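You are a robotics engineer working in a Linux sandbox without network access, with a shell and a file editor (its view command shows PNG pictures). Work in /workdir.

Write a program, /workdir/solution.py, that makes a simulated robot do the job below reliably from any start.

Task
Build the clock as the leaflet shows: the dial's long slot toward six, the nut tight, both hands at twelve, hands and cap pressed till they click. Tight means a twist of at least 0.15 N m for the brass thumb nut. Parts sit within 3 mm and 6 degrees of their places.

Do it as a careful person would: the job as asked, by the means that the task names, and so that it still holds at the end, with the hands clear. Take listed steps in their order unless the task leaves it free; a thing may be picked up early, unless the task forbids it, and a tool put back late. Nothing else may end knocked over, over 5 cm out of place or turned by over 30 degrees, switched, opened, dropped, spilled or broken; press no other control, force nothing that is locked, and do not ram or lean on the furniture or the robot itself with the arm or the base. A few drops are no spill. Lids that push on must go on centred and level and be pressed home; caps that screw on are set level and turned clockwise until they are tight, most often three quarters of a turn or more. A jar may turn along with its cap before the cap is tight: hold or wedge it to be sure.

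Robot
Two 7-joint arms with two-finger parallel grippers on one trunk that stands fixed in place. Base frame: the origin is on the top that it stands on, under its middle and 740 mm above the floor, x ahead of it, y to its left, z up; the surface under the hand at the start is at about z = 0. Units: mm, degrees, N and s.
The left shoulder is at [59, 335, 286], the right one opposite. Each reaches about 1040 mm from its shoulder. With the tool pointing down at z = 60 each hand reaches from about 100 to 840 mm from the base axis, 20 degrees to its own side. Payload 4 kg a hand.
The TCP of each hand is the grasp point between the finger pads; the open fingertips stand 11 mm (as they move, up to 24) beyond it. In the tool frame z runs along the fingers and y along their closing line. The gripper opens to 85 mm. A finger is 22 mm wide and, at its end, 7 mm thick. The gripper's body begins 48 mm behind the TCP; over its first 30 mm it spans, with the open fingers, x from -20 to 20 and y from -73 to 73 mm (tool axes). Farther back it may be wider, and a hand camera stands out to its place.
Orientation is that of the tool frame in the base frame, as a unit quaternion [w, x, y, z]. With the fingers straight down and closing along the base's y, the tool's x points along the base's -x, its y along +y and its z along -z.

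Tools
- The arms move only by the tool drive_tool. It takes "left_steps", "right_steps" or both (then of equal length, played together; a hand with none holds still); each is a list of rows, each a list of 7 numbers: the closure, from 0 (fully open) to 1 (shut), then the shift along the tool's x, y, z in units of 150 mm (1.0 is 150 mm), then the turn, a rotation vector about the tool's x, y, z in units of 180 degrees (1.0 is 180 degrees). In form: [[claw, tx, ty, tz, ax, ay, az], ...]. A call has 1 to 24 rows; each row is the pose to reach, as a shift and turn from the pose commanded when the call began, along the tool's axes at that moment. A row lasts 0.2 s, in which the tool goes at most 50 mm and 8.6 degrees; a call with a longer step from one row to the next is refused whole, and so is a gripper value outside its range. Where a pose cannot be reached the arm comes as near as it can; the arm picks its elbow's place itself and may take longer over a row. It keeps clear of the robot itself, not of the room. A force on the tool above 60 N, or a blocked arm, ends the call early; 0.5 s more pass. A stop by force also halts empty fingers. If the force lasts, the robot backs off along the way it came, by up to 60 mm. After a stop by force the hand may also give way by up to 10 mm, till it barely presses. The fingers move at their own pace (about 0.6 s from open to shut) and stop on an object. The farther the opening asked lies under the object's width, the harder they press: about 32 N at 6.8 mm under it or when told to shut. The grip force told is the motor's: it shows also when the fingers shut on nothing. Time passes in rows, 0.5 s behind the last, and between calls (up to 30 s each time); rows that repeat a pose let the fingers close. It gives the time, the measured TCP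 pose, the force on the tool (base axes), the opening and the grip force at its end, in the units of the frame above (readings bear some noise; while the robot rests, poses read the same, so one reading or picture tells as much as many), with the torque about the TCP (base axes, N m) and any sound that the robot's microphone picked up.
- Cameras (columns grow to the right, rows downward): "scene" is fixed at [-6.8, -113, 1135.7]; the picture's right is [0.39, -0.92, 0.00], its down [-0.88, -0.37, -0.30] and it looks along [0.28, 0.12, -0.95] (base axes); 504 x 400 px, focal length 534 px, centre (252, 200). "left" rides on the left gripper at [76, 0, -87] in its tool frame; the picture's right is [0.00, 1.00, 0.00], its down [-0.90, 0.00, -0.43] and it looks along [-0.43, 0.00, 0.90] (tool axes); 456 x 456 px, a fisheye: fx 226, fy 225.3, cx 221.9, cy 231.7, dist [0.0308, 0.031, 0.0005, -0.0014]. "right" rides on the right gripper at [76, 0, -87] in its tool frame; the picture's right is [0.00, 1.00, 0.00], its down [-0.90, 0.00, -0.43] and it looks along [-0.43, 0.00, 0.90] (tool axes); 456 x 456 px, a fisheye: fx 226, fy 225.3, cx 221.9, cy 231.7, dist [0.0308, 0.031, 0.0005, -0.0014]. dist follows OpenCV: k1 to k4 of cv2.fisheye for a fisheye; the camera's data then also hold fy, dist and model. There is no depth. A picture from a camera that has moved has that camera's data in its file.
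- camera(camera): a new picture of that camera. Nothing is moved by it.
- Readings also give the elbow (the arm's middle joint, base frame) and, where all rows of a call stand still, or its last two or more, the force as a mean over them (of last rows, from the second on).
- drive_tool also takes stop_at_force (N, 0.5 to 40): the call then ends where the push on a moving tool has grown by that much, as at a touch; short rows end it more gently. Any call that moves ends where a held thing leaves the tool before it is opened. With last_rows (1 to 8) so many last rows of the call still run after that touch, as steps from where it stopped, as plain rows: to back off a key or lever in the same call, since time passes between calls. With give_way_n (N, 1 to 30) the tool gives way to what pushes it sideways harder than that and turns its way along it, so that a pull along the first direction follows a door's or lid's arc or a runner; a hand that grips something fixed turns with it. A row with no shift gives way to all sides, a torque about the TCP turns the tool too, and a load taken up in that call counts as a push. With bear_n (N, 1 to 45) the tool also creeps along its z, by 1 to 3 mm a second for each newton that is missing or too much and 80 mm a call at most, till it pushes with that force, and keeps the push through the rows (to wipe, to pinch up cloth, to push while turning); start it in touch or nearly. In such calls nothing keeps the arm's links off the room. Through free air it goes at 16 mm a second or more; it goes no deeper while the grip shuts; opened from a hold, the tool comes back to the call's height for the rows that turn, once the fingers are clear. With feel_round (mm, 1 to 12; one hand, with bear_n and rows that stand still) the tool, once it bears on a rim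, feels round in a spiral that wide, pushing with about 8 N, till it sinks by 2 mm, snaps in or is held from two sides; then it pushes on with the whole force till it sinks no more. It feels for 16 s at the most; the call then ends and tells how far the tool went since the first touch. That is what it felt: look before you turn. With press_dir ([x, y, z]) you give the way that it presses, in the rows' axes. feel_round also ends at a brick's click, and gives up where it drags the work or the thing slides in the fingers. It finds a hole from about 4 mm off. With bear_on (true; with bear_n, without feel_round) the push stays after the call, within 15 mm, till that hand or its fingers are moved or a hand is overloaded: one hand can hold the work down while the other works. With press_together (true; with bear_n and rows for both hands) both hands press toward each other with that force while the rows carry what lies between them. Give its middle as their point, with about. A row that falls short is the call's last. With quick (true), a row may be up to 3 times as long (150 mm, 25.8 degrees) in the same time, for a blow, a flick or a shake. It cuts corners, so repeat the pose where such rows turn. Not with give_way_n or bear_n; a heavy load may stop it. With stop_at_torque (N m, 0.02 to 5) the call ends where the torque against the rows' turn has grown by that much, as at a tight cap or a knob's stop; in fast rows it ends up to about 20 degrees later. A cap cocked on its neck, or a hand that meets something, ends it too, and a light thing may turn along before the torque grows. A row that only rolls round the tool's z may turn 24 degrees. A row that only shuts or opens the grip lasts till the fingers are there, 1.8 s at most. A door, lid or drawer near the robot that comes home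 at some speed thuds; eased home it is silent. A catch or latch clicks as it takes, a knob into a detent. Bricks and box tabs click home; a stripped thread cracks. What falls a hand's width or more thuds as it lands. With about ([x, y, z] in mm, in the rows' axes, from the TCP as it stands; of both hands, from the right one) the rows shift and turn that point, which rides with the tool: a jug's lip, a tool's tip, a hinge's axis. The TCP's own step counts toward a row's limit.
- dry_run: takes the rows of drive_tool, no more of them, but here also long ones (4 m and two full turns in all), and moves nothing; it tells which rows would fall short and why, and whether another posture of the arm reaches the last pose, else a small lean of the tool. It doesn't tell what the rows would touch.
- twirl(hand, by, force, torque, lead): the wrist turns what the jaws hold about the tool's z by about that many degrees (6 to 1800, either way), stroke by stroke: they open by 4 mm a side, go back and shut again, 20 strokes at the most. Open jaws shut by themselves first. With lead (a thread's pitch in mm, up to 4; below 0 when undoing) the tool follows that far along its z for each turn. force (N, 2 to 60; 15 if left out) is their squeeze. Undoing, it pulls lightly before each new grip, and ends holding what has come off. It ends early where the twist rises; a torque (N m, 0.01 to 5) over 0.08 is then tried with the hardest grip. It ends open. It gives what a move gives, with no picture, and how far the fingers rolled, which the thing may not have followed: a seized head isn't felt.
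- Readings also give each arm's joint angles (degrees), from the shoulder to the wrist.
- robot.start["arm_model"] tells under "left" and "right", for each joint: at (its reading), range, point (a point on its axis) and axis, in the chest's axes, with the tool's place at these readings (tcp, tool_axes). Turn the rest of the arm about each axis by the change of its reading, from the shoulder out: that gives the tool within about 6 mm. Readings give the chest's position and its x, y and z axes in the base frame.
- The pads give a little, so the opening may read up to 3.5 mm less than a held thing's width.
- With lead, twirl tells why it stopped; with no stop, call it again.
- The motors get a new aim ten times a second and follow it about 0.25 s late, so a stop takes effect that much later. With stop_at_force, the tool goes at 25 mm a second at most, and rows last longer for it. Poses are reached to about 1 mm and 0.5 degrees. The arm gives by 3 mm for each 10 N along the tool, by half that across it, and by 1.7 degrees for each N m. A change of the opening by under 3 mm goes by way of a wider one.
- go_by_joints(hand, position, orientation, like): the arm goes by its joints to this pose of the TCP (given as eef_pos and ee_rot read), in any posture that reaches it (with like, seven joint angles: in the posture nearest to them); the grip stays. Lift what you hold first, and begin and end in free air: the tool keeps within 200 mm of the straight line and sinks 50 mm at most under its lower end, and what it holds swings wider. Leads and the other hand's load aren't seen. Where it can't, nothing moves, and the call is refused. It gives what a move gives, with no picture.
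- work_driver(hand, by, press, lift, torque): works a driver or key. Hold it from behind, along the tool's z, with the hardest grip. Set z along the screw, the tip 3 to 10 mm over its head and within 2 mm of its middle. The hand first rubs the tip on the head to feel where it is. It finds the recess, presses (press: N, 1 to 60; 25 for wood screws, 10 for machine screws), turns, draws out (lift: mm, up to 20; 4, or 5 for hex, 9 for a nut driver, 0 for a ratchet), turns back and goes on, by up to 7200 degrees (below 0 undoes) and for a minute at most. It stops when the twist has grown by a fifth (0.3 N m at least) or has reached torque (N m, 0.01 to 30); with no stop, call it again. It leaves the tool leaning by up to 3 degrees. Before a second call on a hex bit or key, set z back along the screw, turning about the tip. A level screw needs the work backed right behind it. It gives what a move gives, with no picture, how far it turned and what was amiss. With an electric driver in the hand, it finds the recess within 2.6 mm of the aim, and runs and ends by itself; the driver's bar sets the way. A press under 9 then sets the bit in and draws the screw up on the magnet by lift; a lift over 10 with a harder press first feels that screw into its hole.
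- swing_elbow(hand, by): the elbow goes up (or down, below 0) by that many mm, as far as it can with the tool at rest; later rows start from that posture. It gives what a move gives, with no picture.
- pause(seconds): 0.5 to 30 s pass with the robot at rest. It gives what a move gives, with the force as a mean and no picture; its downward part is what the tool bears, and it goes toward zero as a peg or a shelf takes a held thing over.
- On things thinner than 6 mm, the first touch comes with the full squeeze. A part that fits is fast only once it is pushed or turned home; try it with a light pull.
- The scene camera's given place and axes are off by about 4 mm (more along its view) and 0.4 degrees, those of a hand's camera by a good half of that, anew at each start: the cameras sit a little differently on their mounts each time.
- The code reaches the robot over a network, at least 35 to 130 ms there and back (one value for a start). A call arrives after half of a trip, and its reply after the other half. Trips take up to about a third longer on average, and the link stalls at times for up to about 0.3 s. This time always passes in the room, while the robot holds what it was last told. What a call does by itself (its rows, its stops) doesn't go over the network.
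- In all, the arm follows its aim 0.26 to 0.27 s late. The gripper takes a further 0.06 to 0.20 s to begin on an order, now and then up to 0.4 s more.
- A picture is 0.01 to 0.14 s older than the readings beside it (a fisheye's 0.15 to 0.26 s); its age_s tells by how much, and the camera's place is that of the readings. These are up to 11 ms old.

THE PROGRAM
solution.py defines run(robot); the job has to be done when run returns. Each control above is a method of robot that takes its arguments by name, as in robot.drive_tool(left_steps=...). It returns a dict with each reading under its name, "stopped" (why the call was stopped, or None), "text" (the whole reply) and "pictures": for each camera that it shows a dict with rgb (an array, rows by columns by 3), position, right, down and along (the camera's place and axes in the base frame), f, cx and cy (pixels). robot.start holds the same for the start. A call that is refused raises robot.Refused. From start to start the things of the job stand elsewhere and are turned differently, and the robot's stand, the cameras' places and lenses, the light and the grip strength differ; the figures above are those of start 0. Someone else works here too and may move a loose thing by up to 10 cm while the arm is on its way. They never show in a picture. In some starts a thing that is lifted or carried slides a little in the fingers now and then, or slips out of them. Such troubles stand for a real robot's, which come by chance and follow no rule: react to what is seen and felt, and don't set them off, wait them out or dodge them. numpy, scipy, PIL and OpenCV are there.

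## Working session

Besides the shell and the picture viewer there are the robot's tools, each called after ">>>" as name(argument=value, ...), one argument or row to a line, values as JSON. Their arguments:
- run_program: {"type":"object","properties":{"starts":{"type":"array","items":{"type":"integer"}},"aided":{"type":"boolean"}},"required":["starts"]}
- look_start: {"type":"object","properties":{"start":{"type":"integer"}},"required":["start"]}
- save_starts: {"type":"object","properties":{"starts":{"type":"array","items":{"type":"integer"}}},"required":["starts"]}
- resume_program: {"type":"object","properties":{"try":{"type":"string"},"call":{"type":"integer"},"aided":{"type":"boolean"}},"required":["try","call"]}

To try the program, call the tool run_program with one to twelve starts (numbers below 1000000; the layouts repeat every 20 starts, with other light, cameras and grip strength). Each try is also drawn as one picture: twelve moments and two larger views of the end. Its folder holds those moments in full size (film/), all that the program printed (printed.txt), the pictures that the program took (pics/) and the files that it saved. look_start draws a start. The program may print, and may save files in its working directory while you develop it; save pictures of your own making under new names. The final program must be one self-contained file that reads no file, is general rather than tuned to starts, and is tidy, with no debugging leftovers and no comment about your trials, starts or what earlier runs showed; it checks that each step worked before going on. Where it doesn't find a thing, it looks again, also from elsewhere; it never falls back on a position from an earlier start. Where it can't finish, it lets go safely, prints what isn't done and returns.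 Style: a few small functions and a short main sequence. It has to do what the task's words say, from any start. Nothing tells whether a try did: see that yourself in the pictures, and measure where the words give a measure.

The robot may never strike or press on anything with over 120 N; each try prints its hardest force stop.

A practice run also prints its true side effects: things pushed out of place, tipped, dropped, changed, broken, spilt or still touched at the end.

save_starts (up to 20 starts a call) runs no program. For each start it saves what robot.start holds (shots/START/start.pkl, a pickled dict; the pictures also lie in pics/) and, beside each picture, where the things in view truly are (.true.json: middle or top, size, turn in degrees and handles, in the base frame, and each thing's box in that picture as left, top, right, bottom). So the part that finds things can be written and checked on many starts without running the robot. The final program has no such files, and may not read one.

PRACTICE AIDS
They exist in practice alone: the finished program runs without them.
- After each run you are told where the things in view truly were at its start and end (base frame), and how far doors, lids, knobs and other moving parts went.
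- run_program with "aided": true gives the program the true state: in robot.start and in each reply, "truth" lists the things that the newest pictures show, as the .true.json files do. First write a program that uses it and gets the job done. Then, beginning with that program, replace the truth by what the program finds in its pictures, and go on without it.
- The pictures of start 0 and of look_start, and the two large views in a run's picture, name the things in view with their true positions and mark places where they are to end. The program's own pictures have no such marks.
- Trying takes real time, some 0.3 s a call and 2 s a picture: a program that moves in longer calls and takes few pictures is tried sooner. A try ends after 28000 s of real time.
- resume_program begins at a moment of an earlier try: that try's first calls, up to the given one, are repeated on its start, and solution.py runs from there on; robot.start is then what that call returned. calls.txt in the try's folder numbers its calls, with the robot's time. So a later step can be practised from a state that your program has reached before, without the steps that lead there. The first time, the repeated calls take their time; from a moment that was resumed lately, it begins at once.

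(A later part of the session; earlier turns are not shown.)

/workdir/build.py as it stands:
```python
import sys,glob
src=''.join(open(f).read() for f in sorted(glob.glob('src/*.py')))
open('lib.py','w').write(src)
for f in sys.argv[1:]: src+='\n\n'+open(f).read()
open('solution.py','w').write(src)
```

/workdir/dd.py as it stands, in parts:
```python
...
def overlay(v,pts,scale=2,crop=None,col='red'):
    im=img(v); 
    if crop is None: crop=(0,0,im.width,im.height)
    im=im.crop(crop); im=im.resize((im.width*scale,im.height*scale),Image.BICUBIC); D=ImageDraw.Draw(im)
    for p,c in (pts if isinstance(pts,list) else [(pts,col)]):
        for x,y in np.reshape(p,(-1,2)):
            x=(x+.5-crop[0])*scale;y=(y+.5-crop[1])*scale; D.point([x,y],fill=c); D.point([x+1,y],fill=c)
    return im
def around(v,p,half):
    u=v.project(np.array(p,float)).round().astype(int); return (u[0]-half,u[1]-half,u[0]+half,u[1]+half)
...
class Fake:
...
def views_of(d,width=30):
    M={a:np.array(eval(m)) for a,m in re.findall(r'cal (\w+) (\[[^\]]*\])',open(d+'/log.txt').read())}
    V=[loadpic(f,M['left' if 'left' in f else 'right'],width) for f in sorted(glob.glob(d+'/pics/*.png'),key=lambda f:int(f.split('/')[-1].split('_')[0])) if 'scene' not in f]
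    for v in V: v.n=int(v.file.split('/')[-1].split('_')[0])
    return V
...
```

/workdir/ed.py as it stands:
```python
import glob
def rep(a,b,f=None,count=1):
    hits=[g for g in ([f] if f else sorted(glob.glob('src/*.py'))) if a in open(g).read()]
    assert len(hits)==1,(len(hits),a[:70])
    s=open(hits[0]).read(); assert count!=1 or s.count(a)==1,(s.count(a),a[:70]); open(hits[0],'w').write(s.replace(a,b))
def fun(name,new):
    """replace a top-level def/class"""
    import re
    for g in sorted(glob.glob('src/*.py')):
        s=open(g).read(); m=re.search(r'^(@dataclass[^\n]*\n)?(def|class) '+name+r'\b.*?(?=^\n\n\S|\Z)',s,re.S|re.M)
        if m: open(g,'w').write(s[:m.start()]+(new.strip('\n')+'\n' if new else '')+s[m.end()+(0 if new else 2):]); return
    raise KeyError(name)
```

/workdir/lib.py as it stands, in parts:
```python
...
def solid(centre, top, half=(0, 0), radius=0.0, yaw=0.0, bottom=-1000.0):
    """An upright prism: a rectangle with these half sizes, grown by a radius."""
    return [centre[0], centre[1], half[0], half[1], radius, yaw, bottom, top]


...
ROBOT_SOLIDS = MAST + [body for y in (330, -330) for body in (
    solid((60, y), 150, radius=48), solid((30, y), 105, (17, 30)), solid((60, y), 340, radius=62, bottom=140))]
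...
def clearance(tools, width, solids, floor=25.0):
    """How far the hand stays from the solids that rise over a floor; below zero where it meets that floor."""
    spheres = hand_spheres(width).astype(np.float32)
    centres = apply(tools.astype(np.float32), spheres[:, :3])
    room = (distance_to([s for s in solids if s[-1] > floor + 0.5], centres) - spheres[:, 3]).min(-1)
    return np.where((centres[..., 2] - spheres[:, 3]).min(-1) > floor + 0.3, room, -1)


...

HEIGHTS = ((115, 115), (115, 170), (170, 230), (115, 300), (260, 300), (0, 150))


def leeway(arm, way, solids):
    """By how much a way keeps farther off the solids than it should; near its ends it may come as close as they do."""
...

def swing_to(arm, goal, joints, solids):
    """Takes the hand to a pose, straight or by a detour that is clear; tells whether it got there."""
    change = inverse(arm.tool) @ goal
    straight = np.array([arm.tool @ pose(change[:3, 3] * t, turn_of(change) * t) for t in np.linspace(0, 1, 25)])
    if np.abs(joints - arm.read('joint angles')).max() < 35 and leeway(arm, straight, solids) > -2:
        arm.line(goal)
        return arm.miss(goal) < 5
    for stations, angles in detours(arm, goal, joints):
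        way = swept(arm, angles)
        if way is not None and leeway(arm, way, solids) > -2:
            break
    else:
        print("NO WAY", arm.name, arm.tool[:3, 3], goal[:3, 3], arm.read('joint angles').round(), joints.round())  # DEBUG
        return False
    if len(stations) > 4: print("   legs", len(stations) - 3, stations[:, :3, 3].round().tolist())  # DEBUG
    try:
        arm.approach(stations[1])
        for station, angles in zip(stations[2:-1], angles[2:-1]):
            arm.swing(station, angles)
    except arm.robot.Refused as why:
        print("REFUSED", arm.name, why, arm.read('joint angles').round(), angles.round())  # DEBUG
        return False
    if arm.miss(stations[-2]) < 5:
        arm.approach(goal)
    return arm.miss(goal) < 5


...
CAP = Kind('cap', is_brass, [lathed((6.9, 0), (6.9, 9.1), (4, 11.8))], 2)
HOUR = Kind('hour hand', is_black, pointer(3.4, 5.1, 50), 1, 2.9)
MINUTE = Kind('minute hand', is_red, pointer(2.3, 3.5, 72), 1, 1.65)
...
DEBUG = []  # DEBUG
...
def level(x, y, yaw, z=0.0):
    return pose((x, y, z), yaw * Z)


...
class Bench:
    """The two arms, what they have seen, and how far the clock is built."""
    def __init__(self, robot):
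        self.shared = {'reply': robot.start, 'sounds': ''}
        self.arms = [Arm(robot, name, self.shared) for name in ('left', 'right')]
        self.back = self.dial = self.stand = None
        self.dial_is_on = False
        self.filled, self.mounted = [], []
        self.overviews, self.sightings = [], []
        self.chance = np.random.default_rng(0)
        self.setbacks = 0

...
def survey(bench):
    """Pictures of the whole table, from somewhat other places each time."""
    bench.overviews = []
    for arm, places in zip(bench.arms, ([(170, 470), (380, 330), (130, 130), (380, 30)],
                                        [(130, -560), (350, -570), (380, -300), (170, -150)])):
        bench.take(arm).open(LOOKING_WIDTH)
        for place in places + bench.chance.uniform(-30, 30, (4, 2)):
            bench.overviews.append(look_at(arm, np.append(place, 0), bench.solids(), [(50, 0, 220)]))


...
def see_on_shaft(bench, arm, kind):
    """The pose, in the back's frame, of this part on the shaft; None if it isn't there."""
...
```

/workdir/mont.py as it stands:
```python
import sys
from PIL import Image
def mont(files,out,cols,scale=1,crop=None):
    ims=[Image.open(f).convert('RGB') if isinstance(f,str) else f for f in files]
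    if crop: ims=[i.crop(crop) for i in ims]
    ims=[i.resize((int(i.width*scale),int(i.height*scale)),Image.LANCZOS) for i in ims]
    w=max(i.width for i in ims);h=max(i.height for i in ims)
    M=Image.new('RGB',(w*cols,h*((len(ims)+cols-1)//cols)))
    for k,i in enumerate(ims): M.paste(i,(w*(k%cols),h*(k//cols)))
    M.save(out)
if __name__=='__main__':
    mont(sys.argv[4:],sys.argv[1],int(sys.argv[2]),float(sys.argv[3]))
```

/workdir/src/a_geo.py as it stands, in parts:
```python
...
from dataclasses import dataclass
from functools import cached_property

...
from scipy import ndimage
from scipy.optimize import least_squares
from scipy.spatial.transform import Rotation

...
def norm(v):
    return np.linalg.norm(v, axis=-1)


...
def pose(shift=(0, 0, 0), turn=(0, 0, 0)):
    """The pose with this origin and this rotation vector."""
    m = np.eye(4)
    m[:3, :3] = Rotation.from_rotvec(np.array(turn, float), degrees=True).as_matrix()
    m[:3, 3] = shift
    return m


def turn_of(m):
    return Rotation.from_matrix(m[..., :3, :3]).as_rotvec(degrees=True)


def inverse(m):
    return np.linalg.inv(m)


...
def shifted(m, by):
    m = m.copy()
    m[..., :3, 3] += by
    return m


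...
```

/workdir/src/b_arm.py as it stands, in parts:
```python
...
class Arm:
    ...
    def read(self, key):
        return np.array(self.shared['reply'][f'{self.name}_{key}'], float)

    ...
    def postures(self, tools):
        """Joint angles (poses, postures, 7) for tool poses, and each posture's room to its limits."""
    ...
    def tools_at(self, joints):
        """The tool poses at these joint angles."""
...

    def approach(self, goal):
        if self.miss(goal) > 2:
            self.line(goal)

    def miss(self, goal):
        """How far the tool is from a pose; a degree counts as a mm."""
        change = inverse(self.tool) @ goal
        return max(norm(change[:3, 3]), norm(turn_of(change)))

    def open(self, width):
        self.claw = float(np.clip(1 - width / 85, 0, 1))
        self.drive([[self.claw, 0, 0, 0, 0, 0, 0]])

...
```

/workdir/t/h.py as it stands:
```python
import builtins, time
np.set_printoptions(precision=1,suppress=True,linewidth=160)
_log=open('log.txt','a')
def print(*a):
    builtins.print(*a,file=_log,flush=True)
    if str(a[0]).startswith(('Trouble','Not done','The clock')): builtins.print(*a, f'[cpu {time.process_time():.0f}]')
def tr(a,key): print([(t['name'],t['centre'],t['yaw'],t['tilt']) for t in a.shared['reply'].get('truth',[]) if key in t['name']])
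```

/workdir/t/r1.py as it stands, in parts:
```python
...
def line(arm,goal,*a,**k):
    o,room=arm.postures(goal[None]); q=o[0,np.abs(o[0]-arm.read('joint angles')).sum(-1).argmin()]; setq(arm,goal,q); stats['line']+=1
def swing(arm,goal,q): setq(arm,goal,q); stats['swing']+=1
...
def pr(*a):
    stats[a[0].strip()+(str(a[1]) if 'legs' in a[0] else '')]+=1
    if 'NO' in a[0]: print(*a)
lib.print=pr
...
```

```bash
cd /workdir && cat > /tmp/e2.py <<'EOF'
from ed import *
rep('''HEIGHTS = ((115, 115), (115, 170), (170, 230), (115, 300), (260, 300), (0, 150))


''','''LOOSE_THINGS = solid((0, 0), 32, radius=2000)
CHANCE = np.random.default_rng(0)


''')
fun('leeway','''
def keeps_clear(arm, way, ends, solids):
    """Whether a way keeps well off the solids; near the two ends it may come as close as they do."""
    room = clearance(np.concatenate([ends, way]), arm.width, solids + [LOOSE_THINGS])
    wanted = np.minimum(*(room[k] + norm((way - ends[k])[:, :3, 3]) / 6 for k in (0, 1)))
    return np.all(room[2:] > np.minimum(wanted, 27) - 2)
''')
fun('detours','''
def stations(arm, ends, angles):
    """The two ends of a way and poses at which it might turn, with the joint angles at each."""
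    shares = np.r_[0, 0, 1, 1, CHANCE.uniform(-0.3, 1.3, 90).clip(0, 1)][:, None]
    blend = angles[0] + shares * (angles[1] - angles[0])
    poses = arm.tools_at(blend)
    poses[:4] = shifted(ends[[0, 0, 1, 1]], np.outer([40, 90, 40, 90], Z))
    poses[4:, :3, 3] = ends[0, :3, 3] + shares[4:] * (ends[1] - ends[0])[:3, 3] + CHANCE.normal(0, 80, (90, 3))
    poses[4::2, 0, 3] = CHANCE.uniform(180, 380, 45)
    poses[4:, 2, 3] = CHANCE.uniform(110, 260, 90)
    options, room = arm.postures(poses)
    nearest = range(len(poses)), (np.abs(options - blend[:, None]).sum(-1) + 500 * (room < 3)).argmin(1)
    usable = room[nearest] > 3
    return np.concatenate([ends, poses[usable]]), np.concatenate([angles, options[nearest][usable]])
''')
fun('swept','''
def find_way(arm, ends, angles, solids):
    """The stations of a short way by the joints that keeps clear, neither straying nor sagging; None if there is none."""
    poses, angles = stations(arm, ends, angles)
    shares = np.linspace(0, 1, 21)[:, None]

    @cache
    def is_open(a, b):
        way = arm.tools_at(angles[a] + shares * (angles[b] - angles[a]))
        points = way[:, :3, 3]
        return (norm(points - points[0] - shares * (points[-1] - points[0])).max() < 150
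                and points[[0, -1], 2].min() - points[:, 2].min() < 25 and keeps_clear(arm, way, ends, solids))

    free = np.r_[True, True, [keeps_clear(arm, at[None], ends, solids) for at in poses[2:]]]
    lengths = (norm(angles[:, None] - angles) + 40) * np.outer(free, free)
    for _ in range(600):
        following, path = dijkstra(lengths, indices=1, return_predecessors=True)[1], [0]
        while path[-1] not in (1, -9999):
            path.append(following[path[-1]])
        if path[-1] != 1:
            break
        closed = next((leg for leg in itertools.pairwise(path) if not is_open(*leg)), None)
        if closed is None:
            return [(poses[k], angles[k]) for k in path[1:]]
        lengths[closed] = lengths[closed[::-1]] = 0
    return None
''')
fun('swing_to','''
def swing_to(arm, goal, joints, solids):
    """Takes the hand to a pose, straight or by a way that is clear; tells whether it got there."""
    ends, now = np.array([arm.tool, goal]), arm.read('joint angles')
    change = inverse(arm.tool) @ goal
    straight = np.array([arm.tool @ pose(change[:3, 3] * t, turn_of(change) * t) for t in np.linspace(0, 1, 25)])
    if np.abs(joints - now).max() < 35 and keeps_clear(arm, straight, ends, solids):
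        arm.line(goal)
    else:
        way = find_way(arm, ends, np.array([now, joints]), solids)
        if way is None or len(way) > 3: print("   legs", way and len(way), arm.name, ends[:, :3, 3].round().tolist())  # DEBUG
        try:
            for station in way or []:
                arm.swing(*station)
        except arm.robot.Refused as why:
            print("REFUSED", arm.name, why, arm.read('joint angles').round(), station[1].round(), station[0][:3, 3])  # DEBUG
            return False
    return arm.miss(goal) < 5
''')
rep('''    def approach(self, goal):
        if self.miss(goal) > 2:
            self.line(goal)

''','')
rep("from functools import cached_property","from functools import cache, cached_property")
rep("from scipy.optimize import least_squares\n","from scipy.sparse.csgraph import dijkstra\n")
rep("        self.chance = np.random.default_rng(0)\n","")
import glob
for f in glob.glob('src/*.py'):
    s=open(f).read(); open(f,'w').write(s.replace('bench.chance','CHANCE'))
EOF
python3 -c "exec(open('/tmp/e2.py').read())"; grep -n least_squares src/*.py; python3 build.py t/h.py; sed -i "s/    if 'NO' in a\[0\]: print(\*a)/    if a[1] is None and stats['   p']<6: stats['   p']+=1; print(*a)/" t/r1.py; python3 t/r1.py 2>&1 | tail -20 | cut -c1-250
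```

```text
the right hand cannot get there [276.26 180.36  10.  ]
the right hand cannot get there [250.49 -11.4   10.  ]
the right hand cannot get there [  56.96 -596.33   10.  ]
the right hand cannot get there [ 400.46 -385.93   10.  ]
the right hand cannot get there [ 306.36 -217.14   10.  ]
the right hand cannot get there [191.66 276.77  10.  ]
the right hand cannot get there [ 64.28 223.94  10.  ]
the right hand cannot get there [  36.03 -566.72   10.  ]
the right hand cannot get there [345.22 231.76  10.  ]
the right hand cannot get there [342.66 -20.57  10.  ]
the right hand cannot get there [ 145.23 -543.89   10.  ]
the right hand cannot get there [138.77 -12.42  10.  ]
the right hand cannot get there [ -22.59 -118.89   10.  ]
the right hand cannot get there [301.46 -70.65  10.  ]
the right hand cannot get there [ 327.07 -248.8    10.  ]
the right hand cannot get there [-18.27 -74.47  10.  ]
the right hand cannot get there [181.34 228.76  10.  ]
the right hand cannot get there [ 351.54 -345.74   10.  ]
26 Counter({'legsNone': 248, 'swing': 54, 'fail': 31, 'ok': 26, '   p': 6, 'line': 1}) 92.37079429626465
35 Counter({'legsNone': 248, 'swing': 187, 'ok': 85, 'fail': 31, '   p': 6, 'line': 6}) 22.95483374595642
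```

```bash
cd /workdir && cat > /tmp/e3.py <<'EOF'
from ed import *
fun('keeps_clear','''
def keeps_clear(arm, way, ends, solids):
    """Whether a way keeps well off the solids; near the two ends it may come as close as they do."""
    things = [body for body in solids if body not in ROBOT_SOLIDS] + [LOOSE_THINGS]
    for bodies, margin in ((ROBOT_SOLIDS, 5), (things, 25)):
        room = clearance(np.concatenate([ends, way]), arm.width, bodies, -100)
        wanted = np.minimum(*(room[k] + norm((way - ends[k])[:, :3, 3]) / 8 for k in (0, 1)))
        if np.any(room[2:] < np.minimum(wanted - 2, margin)):
            return False
    return True
''')
rep("poses[:4] = shifted(ends[[0, 0, 1, 1]], np.outer([40, 90, 40, 90], Z))","poses[:4] = shifted(ends[[0, 0, 1, 1]], np.outer([50, 130, 50, 130], Z))")
EOF
python3 -c "exec(open('/tmp/e3.py').read())"; python3 build.py t/h.py; python3 t/r1.py 2>&1 | head -12 | cut -c1-250
```

```text
   legs None right [[499.0, -214.0, 263.0], [194.0, -33.0, 70.0]]
   legs None right [[499.0, -214.0, 263.0], [196.0, -41.0, 70.0]]
   legs None right [[499.0, -214.0, 263.0], [162.0, 18.0, 70.0]]
   legs None right [[499.0, -214.0, 263.0], [175.0, -56.0, 70.0]]
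   legs None right [[499.0, -214.0, 263.0], [168.0, 13.0, 70.0]]
   legs None right [[499.0, -214.0, 263.0], [85.0, 4.0, 76.0]]
the right hand cannot get there [108.14 -52.16  10.  ]
the right hand cannot get there [ 399.68 -140.27   10.  ]
the right hand cannot get there [ -12.46 -152.16   10.  ]
the right hand cannot get there [  -2.38 -259.26   10.  ]
the right hand cannot get there [ 196.32 -365.38   10.  ]
the right hand cannot get there [ 272.7  -397.74   10.  ]
```

```bash
cd /workdir && cat > /tmp/e3.py <<'EOF'
from ed import *
rep("wanted = np.minimum(*(room[k] + norm((way - ends[k])[:, :3, 3]) / 8 for k in (0, 1)))","wanted = np.minimum(*(min(room[k], 2 * room[k]) + norm((way - ends[k])[:, :3, 3]) / 8 for k in (0, 1)))")
rep('''    poses[4::2, 0, 3] = CHANCE.uniform(180, 380, 45)
''','''    poses[4:, 0, 3] = np.minimum(poses[4:, 0, 3], 380)
    poses[4::2, 0, 3] = CHANCE.uniform(180, 380, 45)
''')
EOF
python3 -c "exec(open('/tmp/e3.py').read())"; python3 build.py t/h.py; python3 t/r1.py 2>&1 | head -12 | cut -c1-250
```

```text
26 Counter({'swing': 127, 'ok': 57, 'line': 8, 'legs4': 1}) 28.9770667552948
35 Counter({'swing': 259, 'ok': 116, 'line': 12, 'legs4': 1}) 31.95449137687683
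```

```bash
cd /workdir && cat > /tmp/e3.py <<'EOF'
from ed import *
rep('''    @cache
    def is_open(a, b):
''','''    @cache
    def is_free(a):
        return keeps_clear(arm, poses[a:a + 1], ends, solids)

    @cache
    def is_open(a, b):
''')
rep('''    free = np.r_[True, True, [keeps_clear(arm, at[None], ends, solids) for at in poses[2:]]]
    lengths = (norm(angles[:, None] - angles) + 40) * np.outer(free, free)
''','''    lengths = norm(angles[:, None] - angles) + 40
''')
rep('''        closed = next((leg for leg in itertools.pairwise(path) if not is_open(*leg)), None)
        if closed is None:
''','''        closed = next(((k, slice(None)) for k in path[1:-1] if not is_free(k)), None)
        closed = closed or next((leg for leg in itertools.pairwise(path) if not is_open(*leg)), None)
        if closed is None:
''')
EOF
python3 -c "exec(open('/tmp/e3.py').read())"; python3 build.py t/h.py; python3 t/r1.py 2>&1 | head -12 | cut -c1-250
cat > t/s1.py <<'EOF'
import sys; sys.path.insert(0,'.')
from dd import *
ims=[]
for s,c in ((20,(253,-75)),(21,(350,-125)),(22,(294,-91)),(24,(233,-84)),(26,(250,-131))):
    V=views_of(f'data/033_start{s}'); p=np.array([*c,60.])
    for v in V[-2:]: ims.append(overlay(v,[],2,around(v,p+[15 if s!=22 else -15,0,0],70)))
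mont(ims,'v/a.png',5)
EOF
python3 t/s1.py; grep -h "on shaft" data/033*/log.txt | grep -v nut | sed -E 's/ +/ /g' | sort | cut -c10-70 | tr '\n' ';'
```

```text
26 Counter({'swing': 127, 'ok': 57, 'line': 8, 'legs4': 1}) 19.21878981590271
35 Counter({'swing': 259, 'ok': 116, 'line': 12, 'legs4': 1}) 18.30785369873047
 cap [ 0.4 -0.1 60.6] 0.0 0.78 0.63; cap [ 0.7 -0.1 60.1] 0.0 0.71 0.57; cap [-0. -0. 61.7] 0.0 0.82 0.55; cap [-0.1 0. 62.7] -0.0 0.76 0.55; cap [-0.2 -0.1 60.4] 0.0 0.83 0.54; cap [-0.2 0.7 60.3] 0.0 0.66 0.56; cap [-0.3 -0.4 54.3] 0.0 0.63 0.36; cap [-0.9 1.9 57.4] 0.0 0.62 0.57; hour hand [ 0. 0. 46.6] 0.4 0.76 0.7; hour hand [ 0.1 -0. 48.1] -0.3 0.86 0.67; hour hand [ 0.2 0.4 47.1] 0.4 0.84 0.68; hour hand [ 0.9 -0.6 46.2] -0.6 0.77 0.62; hour hand [-0.4 -0.2 47.8] -0.1 0.83 0.67; hour hand [-0.4 0.2 48. ] 0.1 0.78 0.63;
```

View /workdir/v/a.png

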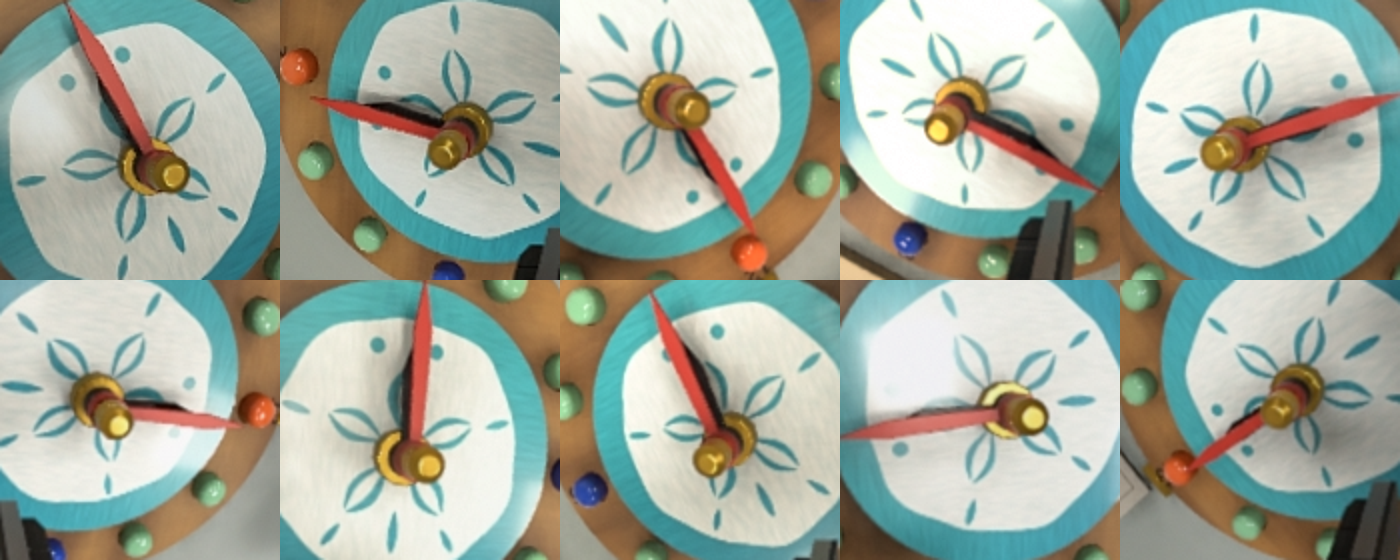

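```bash
cd /workdir && cat > t/s2.py <<'EOF'
import sys; sys.path.insert(0,'.')
from dd import *
import lib
for s,c,yaw in ((20,(253,-75),-8),(21,(350,-125),0),(22,(294,-91),185),(24,(233,-84),-1),(26,(250,-131),0)):
    V=views_of(f'data/033_start{s}')[-2:]; B=Bench(Fake(s%20)); B.back=level(*c,yaw); B.filled=list(range(12))
    lib.two_looks=lambda *a,**k:V
    for k in (HOUR,MINUTE,CAP): see_on_shaft(B,None,k)
EOF
python3 t/s2.py | grep -v back
```

```text
   on shaft hour hand [-0.59 -0.63 49.31] 1.9 0.49 0.47
   on shaft minute hand [ 0.1  -0.2  54.16] 0.3 0.8 0.67
   on shaft cap [ 0.44 -0.13 60.65] 0.0 0.78 0.63
   on shaft hour hand [ 0.52  0.55 46.77] 0.3 0.55 0.46
   on shaft minute hand [-0.23  0.26 53.28] 0.2 0.75 0.61
   on shaft cap [-0.22  0.54 60.36] 0.0 0.66 0.56
   on shaft hour hand [-0.96  0.62 48.76] -0.8 0.53 0.43
   on shaft minute hand [-0.32 -0.02 52.83] -0.1 0.72 0.63
   on shaft cap [-0.34 -0.09 60.32] -0.0 0.83 0.53
   on shaft hour hand [ 0.34 -0.26 47.55] -0.1 0.53 0.48
   on shaft minute hand [ 0.54 -0.21 53.9 ] 0.3 0.79 0.65
   on shaft cap [ 0.75 -0.07 60.04] 0.0 0.73 0.58
   on shaft hour hand [ 7.86 -2.25 54.07] 4.4 0.44 0.45
   on shaft minute hand [-2.23  1.03 48.52] -0.1 0.62 0.63
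   on shaft cap [-0.12  0.02 62.71] -0.0 0.76 0.54
```

```bash
cd /workdir && wc -l src/*.py && cat src/j_main.py
```

```text
  173 src/a_geo.py
  160 src/b_arm.py
  223 src/c_plan.py
  108 src/d_see.py
  202 src/e_parts.py
  145 src/f_back.py
  220 src/g_bench.py
  303 src/h_handle.py
  213 src/i_steps.py
  227 src/j_main.py
 1974 total


# ---------------------------------------------------------------- nut, beads, hands and cap

NUT_START, PITCH, TIGHT = 45.5, 1.25, 0.2
MEETS = {HOUR: 54.5, MINUTE: 66.3, CAP: 66.3}
HOME = {NUT: DIAL_TOP, HOUR: 47.9, MINUTE: 54.3, CAP: 61.0}


def see_on_shaft(bench, arm, kind):
    """The pose, in the back's frame, of this part on the shaft; None if it isn't there."""
    foot = (HOME[kind] + 3) * Z
    for _ in range(3):
        views = two_looks(bench, arm, bench.back[:3, 3] + foot + kind.middle, 10)
        if see_back(bench, views):
            attitudes = bench.back @ upright_attitudes(kind)
            poses, scores = match(kind, views, apply(bench.back, foot + kind.centre), attitudes, 14 if kind.has_blade else 3)
            at, share = refine(kind, views, poses[scores.argmax()])
            at = inverse(bench.back) @ at
            print('   on shaft', kind.name, at[:3, 3], bearing(at[:3, 0]).round(1), round(share, 2), round(float(scores.max()), 2))  # DEBUG
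            return at if share > 0.4 and scores.max() > 0.4 and norm(at[:2, 3]) < 2.5 and at[2, 3] > HOME[kind] - 2 else None
        find_back(bench, arm)
    raise Trouble('the back is not to be seen')


def reach_on_shaft(bench, arm, kind, at, spins):
    """Brings the open fingers down about a part on the shaft."""
    arm.open(2 * kind.radius + SLACK)
    tools = bench.back @ pose(at[2, 3] * Z) @ spins @ grasp(bearing(at[:3, 0]), 0, kind.tips + 1, 0, 2 * kind.radius)
    arm.line(tools[go(arm, from_above(tools), 0, bench.solids())], 2, stop_at_force=4)


def screw(arm, turns):
    """Turns the nut clockwise by whole turns, or back; tells whether it came tight."""
    for _ in range(abs(turns)):
        way = int(np.sign(turns))
        reply = arm.call('twirl', hand=arm.name, by=360 * way, force=15, torque=TIGHT if way > 0 else 1, lead=PITCH * way)
        arm.aim, arm.claw = arm.tool, 1 - arm.width / 85
        print('   twirl', arm.tool[:3, 3], arm.read('ft_torque'), reply['stopped'])  # DEBUG
        if reply['stopped']:
            break
    let_go(arm)
    return 'torque' in str(reply['stopped'])


def start_nut(bench):
    """Sets the nut on the thread and gives it a first turn."""
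    if not (bench.setbacks and see_on_shaft(bench, bench.take(clock_arm(bench)), NUT) is not None):
        seats = shifted(SPINS, NUT_START * Z)
        arm = fetch(bench, NUT, seats)
        tool = line_up(bench, arm, seats, 32)
        arm.line(shifted(tool, 24 * Z), 5)
        if lower({arm: shifted(tool, -0.5 * Z)}, 1, 4, 2) is None:
            raise Trouble('the nut does not go over the shaft')
        arm.held = None
        arm.open(arm.width + 7)
        arm.line(aimed(pointing(bearing(-tool[:3, 0])), bench.back[:3, 3] + arm.aim[2, 3] * Z))
        screw(arm, 1)
        if see_on_shaft(bench, arm, NUT) is None:
            raise Trouble('the nut is not on the shaft')
    bench.mounted.append(NUT)


def tighten_nut(bench):
    """Screws the nut down till it is tight; where the dial has turned with it, loosens it and begins again."""
    arm = bench.take(clock_arm(bench))
    tight = False
    for _ in range(6):
        nut = see_on_shaft(bench, arm, NUT)
        if nut is None:
            raise Trouble('the nut is not on the shaft')
        tight = tight and nut[2, 3] < DIAL_TOP + 2
        if tight and abs(dial_error(bench, arm)) < 4:
            return
        reach_on_shaft(bench, arm, NUT, nut, SPINS)
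        if tight:
            screw(arm, -1)
            set_dial(bench)
        tight = not tight and screw(bench.take(arm), int(max(nut[2, 3] - DIAL_TOP, 0) / PITCH) + 2)
    raise Trouble('the nut does not come tight')


def is_in_socket(bench, arm, hour, *views):
    """Whether this hour's bead stands in its socket: seen in a given picture, or else from other sides."""
    kind, views = NUMERALS[hour], list(views)
    for k in range(3):
        if len(views) == k:
            views.append(look_at(arm, apply(bench.back, SOCKETS[hour] + BACK_TOP * Z), bench.solids(), others=views))
        if not see_back(bench, views[-1:]):
            find_back(bench, arm)
            continue
        seat = bench.back @ pose(SOCKETS[hour] + SOCKET_FLOOR * Z)
        poses, scores = match(kind, views[-1:], apply(seat, kind.centre), seat[None], 8, 0)
        print('   socket', hour, (poses[0] - seat)[:2, 3], round(float(scores[0]), 2))  # DEBUG
        if scores[0] > 0.55 and norm((poses[0] - seat)[:2, 3]) < 2.5:
            return True
    return False


def fit_bead(bench, hour):
    kind = NUMERALS[hour]
    if bench.setbacks and is_in_socket(bench, bench.take(clock_arm(bench)), hour):
        return bench.filled.append(hour)
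    seats = shifted(SPINS, SOCKETS[hour] + SOCKET_FLOOR * Z)
    arm = fetch(bench, kind, seats)
    tool = line_up(bench, arm, seats, 30)
    arm.line(shifted(tool, 10 * Z), 4, stop_at_force=6)
    if lower({arm: tool}, 1.2, 8, 3) is None:
        raise Trouble(f'the {kind.name} does not go into its socket')
    let_go(arm, 40)
    if not is_in_socket(bench, arm, hour, arm.look()):
        raise Trouble(f'the {kind.name} is not in its socket')
    bench.filled.append(hour)


def press(bench, arm, lowest, hardest):
    """Pushes down in small steps till a part clicks, the tool is this low or the push this hard."""
    while not bench.clicked and arm.aim[2, 3] > lowest and arm.read('contact_force')[2] < hardest:
        if arm.line(shifted(arm.aim, -0.7 * Z)):
            break
        print('    press', round(arm.tool[2, 3] - lowest, 1), arm.read('contact_force'))  # DEBUG


def thread_on(bench, kind):
    """Puts a hand or the cap over the end of its shaft and pushes it down."""
    seats = shifted(SPINS[:1 if kind.has_blade else None], HOME[kind] * Z)
    arm = fetch(bench, kind, seats)
    tool = line_up(bench, arm, seats, 78 - HOME[kind])
    arm.line(shifted(tool, (SHAFT_TOP + 3 - HOME[kind]) * Z), 5)
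    if lower({arm: shifted(tool, max(MEETS[kind] - 4 - HOME[kind], 2.3) * Z)}, 0.8, 2.5, 1.3) is None:
        raise Trouble(f'the {kind.name} does not go over its shaft')
    press(bench, arm, tool[2, 3] - 6, 14)
    let_go(arm)


def press_home(bench, arm, kind, at):
    """Presses a part on the shaft down with the fingertips, one on each side of the pin."""
    arm.open(7)
    top = bench.back[:3, 3] + (HOME[kind] + kind.height) * Z
    tools = aimed(SPINS @ pointing(0), top, (0, 0, tip_reach(7)))
    tool = tools[go(arm, from_above(tools), 0, bench.solids())]
    arm.line(shifted(tool, (at[2, 3] - HOME[kind] + 3) * Z), 3, stop_at_force=4)
    press(bench, arm, tool[2, 3] - 10, 22)
    arm.line(shifted(arm.aim, 45 * Z), 10)


def turn_hand(bench, arm, kind, at):
    """Turns a clock hand on its shaft to twelve."""
    reach_on_shaft(bench, arm, kind, at, turned([-15, 0, 15, 165, 180, 195], [0], [0]))
    arm.open(0)
    arm.line(arm.aim @ pose(turn=bearing(at[:3, 0]) * Z))
    let_go(arm)


def fit_on_shaft(bench, kind):
    """Fits a clock hand or the cap, and mends its angle and its seat till both are right."""
    if not bench.setbacks:
        bench.shared['sounds'] = ''
    if not bench.setbacks or see_on_shaft(bench, bench.take(clock_arm(bench)), kind) is None:
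        thread_on(bench, kind)
    arm = bench.take(clock_arm(bench))
    for _ in range(5):
        at = see_on_shaft(bench, arm, kind)
        if at is None:
            raise Trouble(f'the {kind.name} is not on the shaft')
        if abs(bearing(at[:3, 0])) > 3.5:
            turn_hand(bench, arm, kind, at)
        elif not bench.clicked or at[2, 3] > HOME[kind] + 2:
            press_home(bench, arm, kind, at)
        else:
            return bench.mounted.append(kind)
    raise Trouble(f'the {kind.name} does not click home at twelve')


# ---------------------------------------------------------------- the whole job

def free_hands(bench):
    """Lifts the hands off the work and puts down what they still hold."""
    for arm in bench.arms:
        if arm.held is None or arm.width < 2:
            arm.held = None
            arm.open(max(arm.width + 6, 20))
    move({arm: shifted(arm.aim, np.clip(130 - arm.aim[2, 3], 0, 70) * Z) for arm in bench.arms}, 8)
    for arm in bench.arms:
        if arm.held:
            set_down(bench, bench.take(arm), *resting_places(bench, arm.held.kind, arm.tool @ arm.held.grip))


def persist(bench, step, *arguments):
    """Does a step; after trouble, frees the hands, looks over the table and begins it anew."""
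    for bench.setbacks in range(7):
        try:
            if bench.setbacks:
                free_hands(bench)
            if bench.setbacks and bench.sightings:
                survey(bench)
                bench.notice(bench.overviews)
            step(bench, *arguments)
            return True
        except (Trouble, bench.arms[0].robot.Refused) as trouble:
            print(f'Trouble: {trouble}.')
    return False


def stand_clear(bench):
    free_hands(bench)
    for arm in bench.arms:
        park(arm, bench.solids())


STEPS = [('finding the parts', get_bearings),
         ('the dial on the shaft', fit_dial),
         ('the long slot toward six', set_dial),
         ('the nut on the thread', start_nut),
         ('the nut tight', tighten_nut),
         *[(f'the {NUMERALS[hour].name} at {hour or 12}', fit_bead, hour) for hour in (0, 3, 6, 9, 1, 2, 4, 5, 7, 8, 10, 11)],
         *[(f'the {kind.name}', fit_on_shaft, kind) for kind in (HOUR, MINUTE, CAP)]]


def run(robot):
    bench = Bench(robot)
    left = list(STEPS)
    while left and persist(bench, *left[0][1:]):
        print('== done', left[0][0], bench.shared['reply']['time'])  # DEBUG
        left.pop(0)
    persist(bench, stand_clear)
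    print('Not done: ' + ', '.join(step[0] for step in left) + '.' if left else 'The clock is built.')
```

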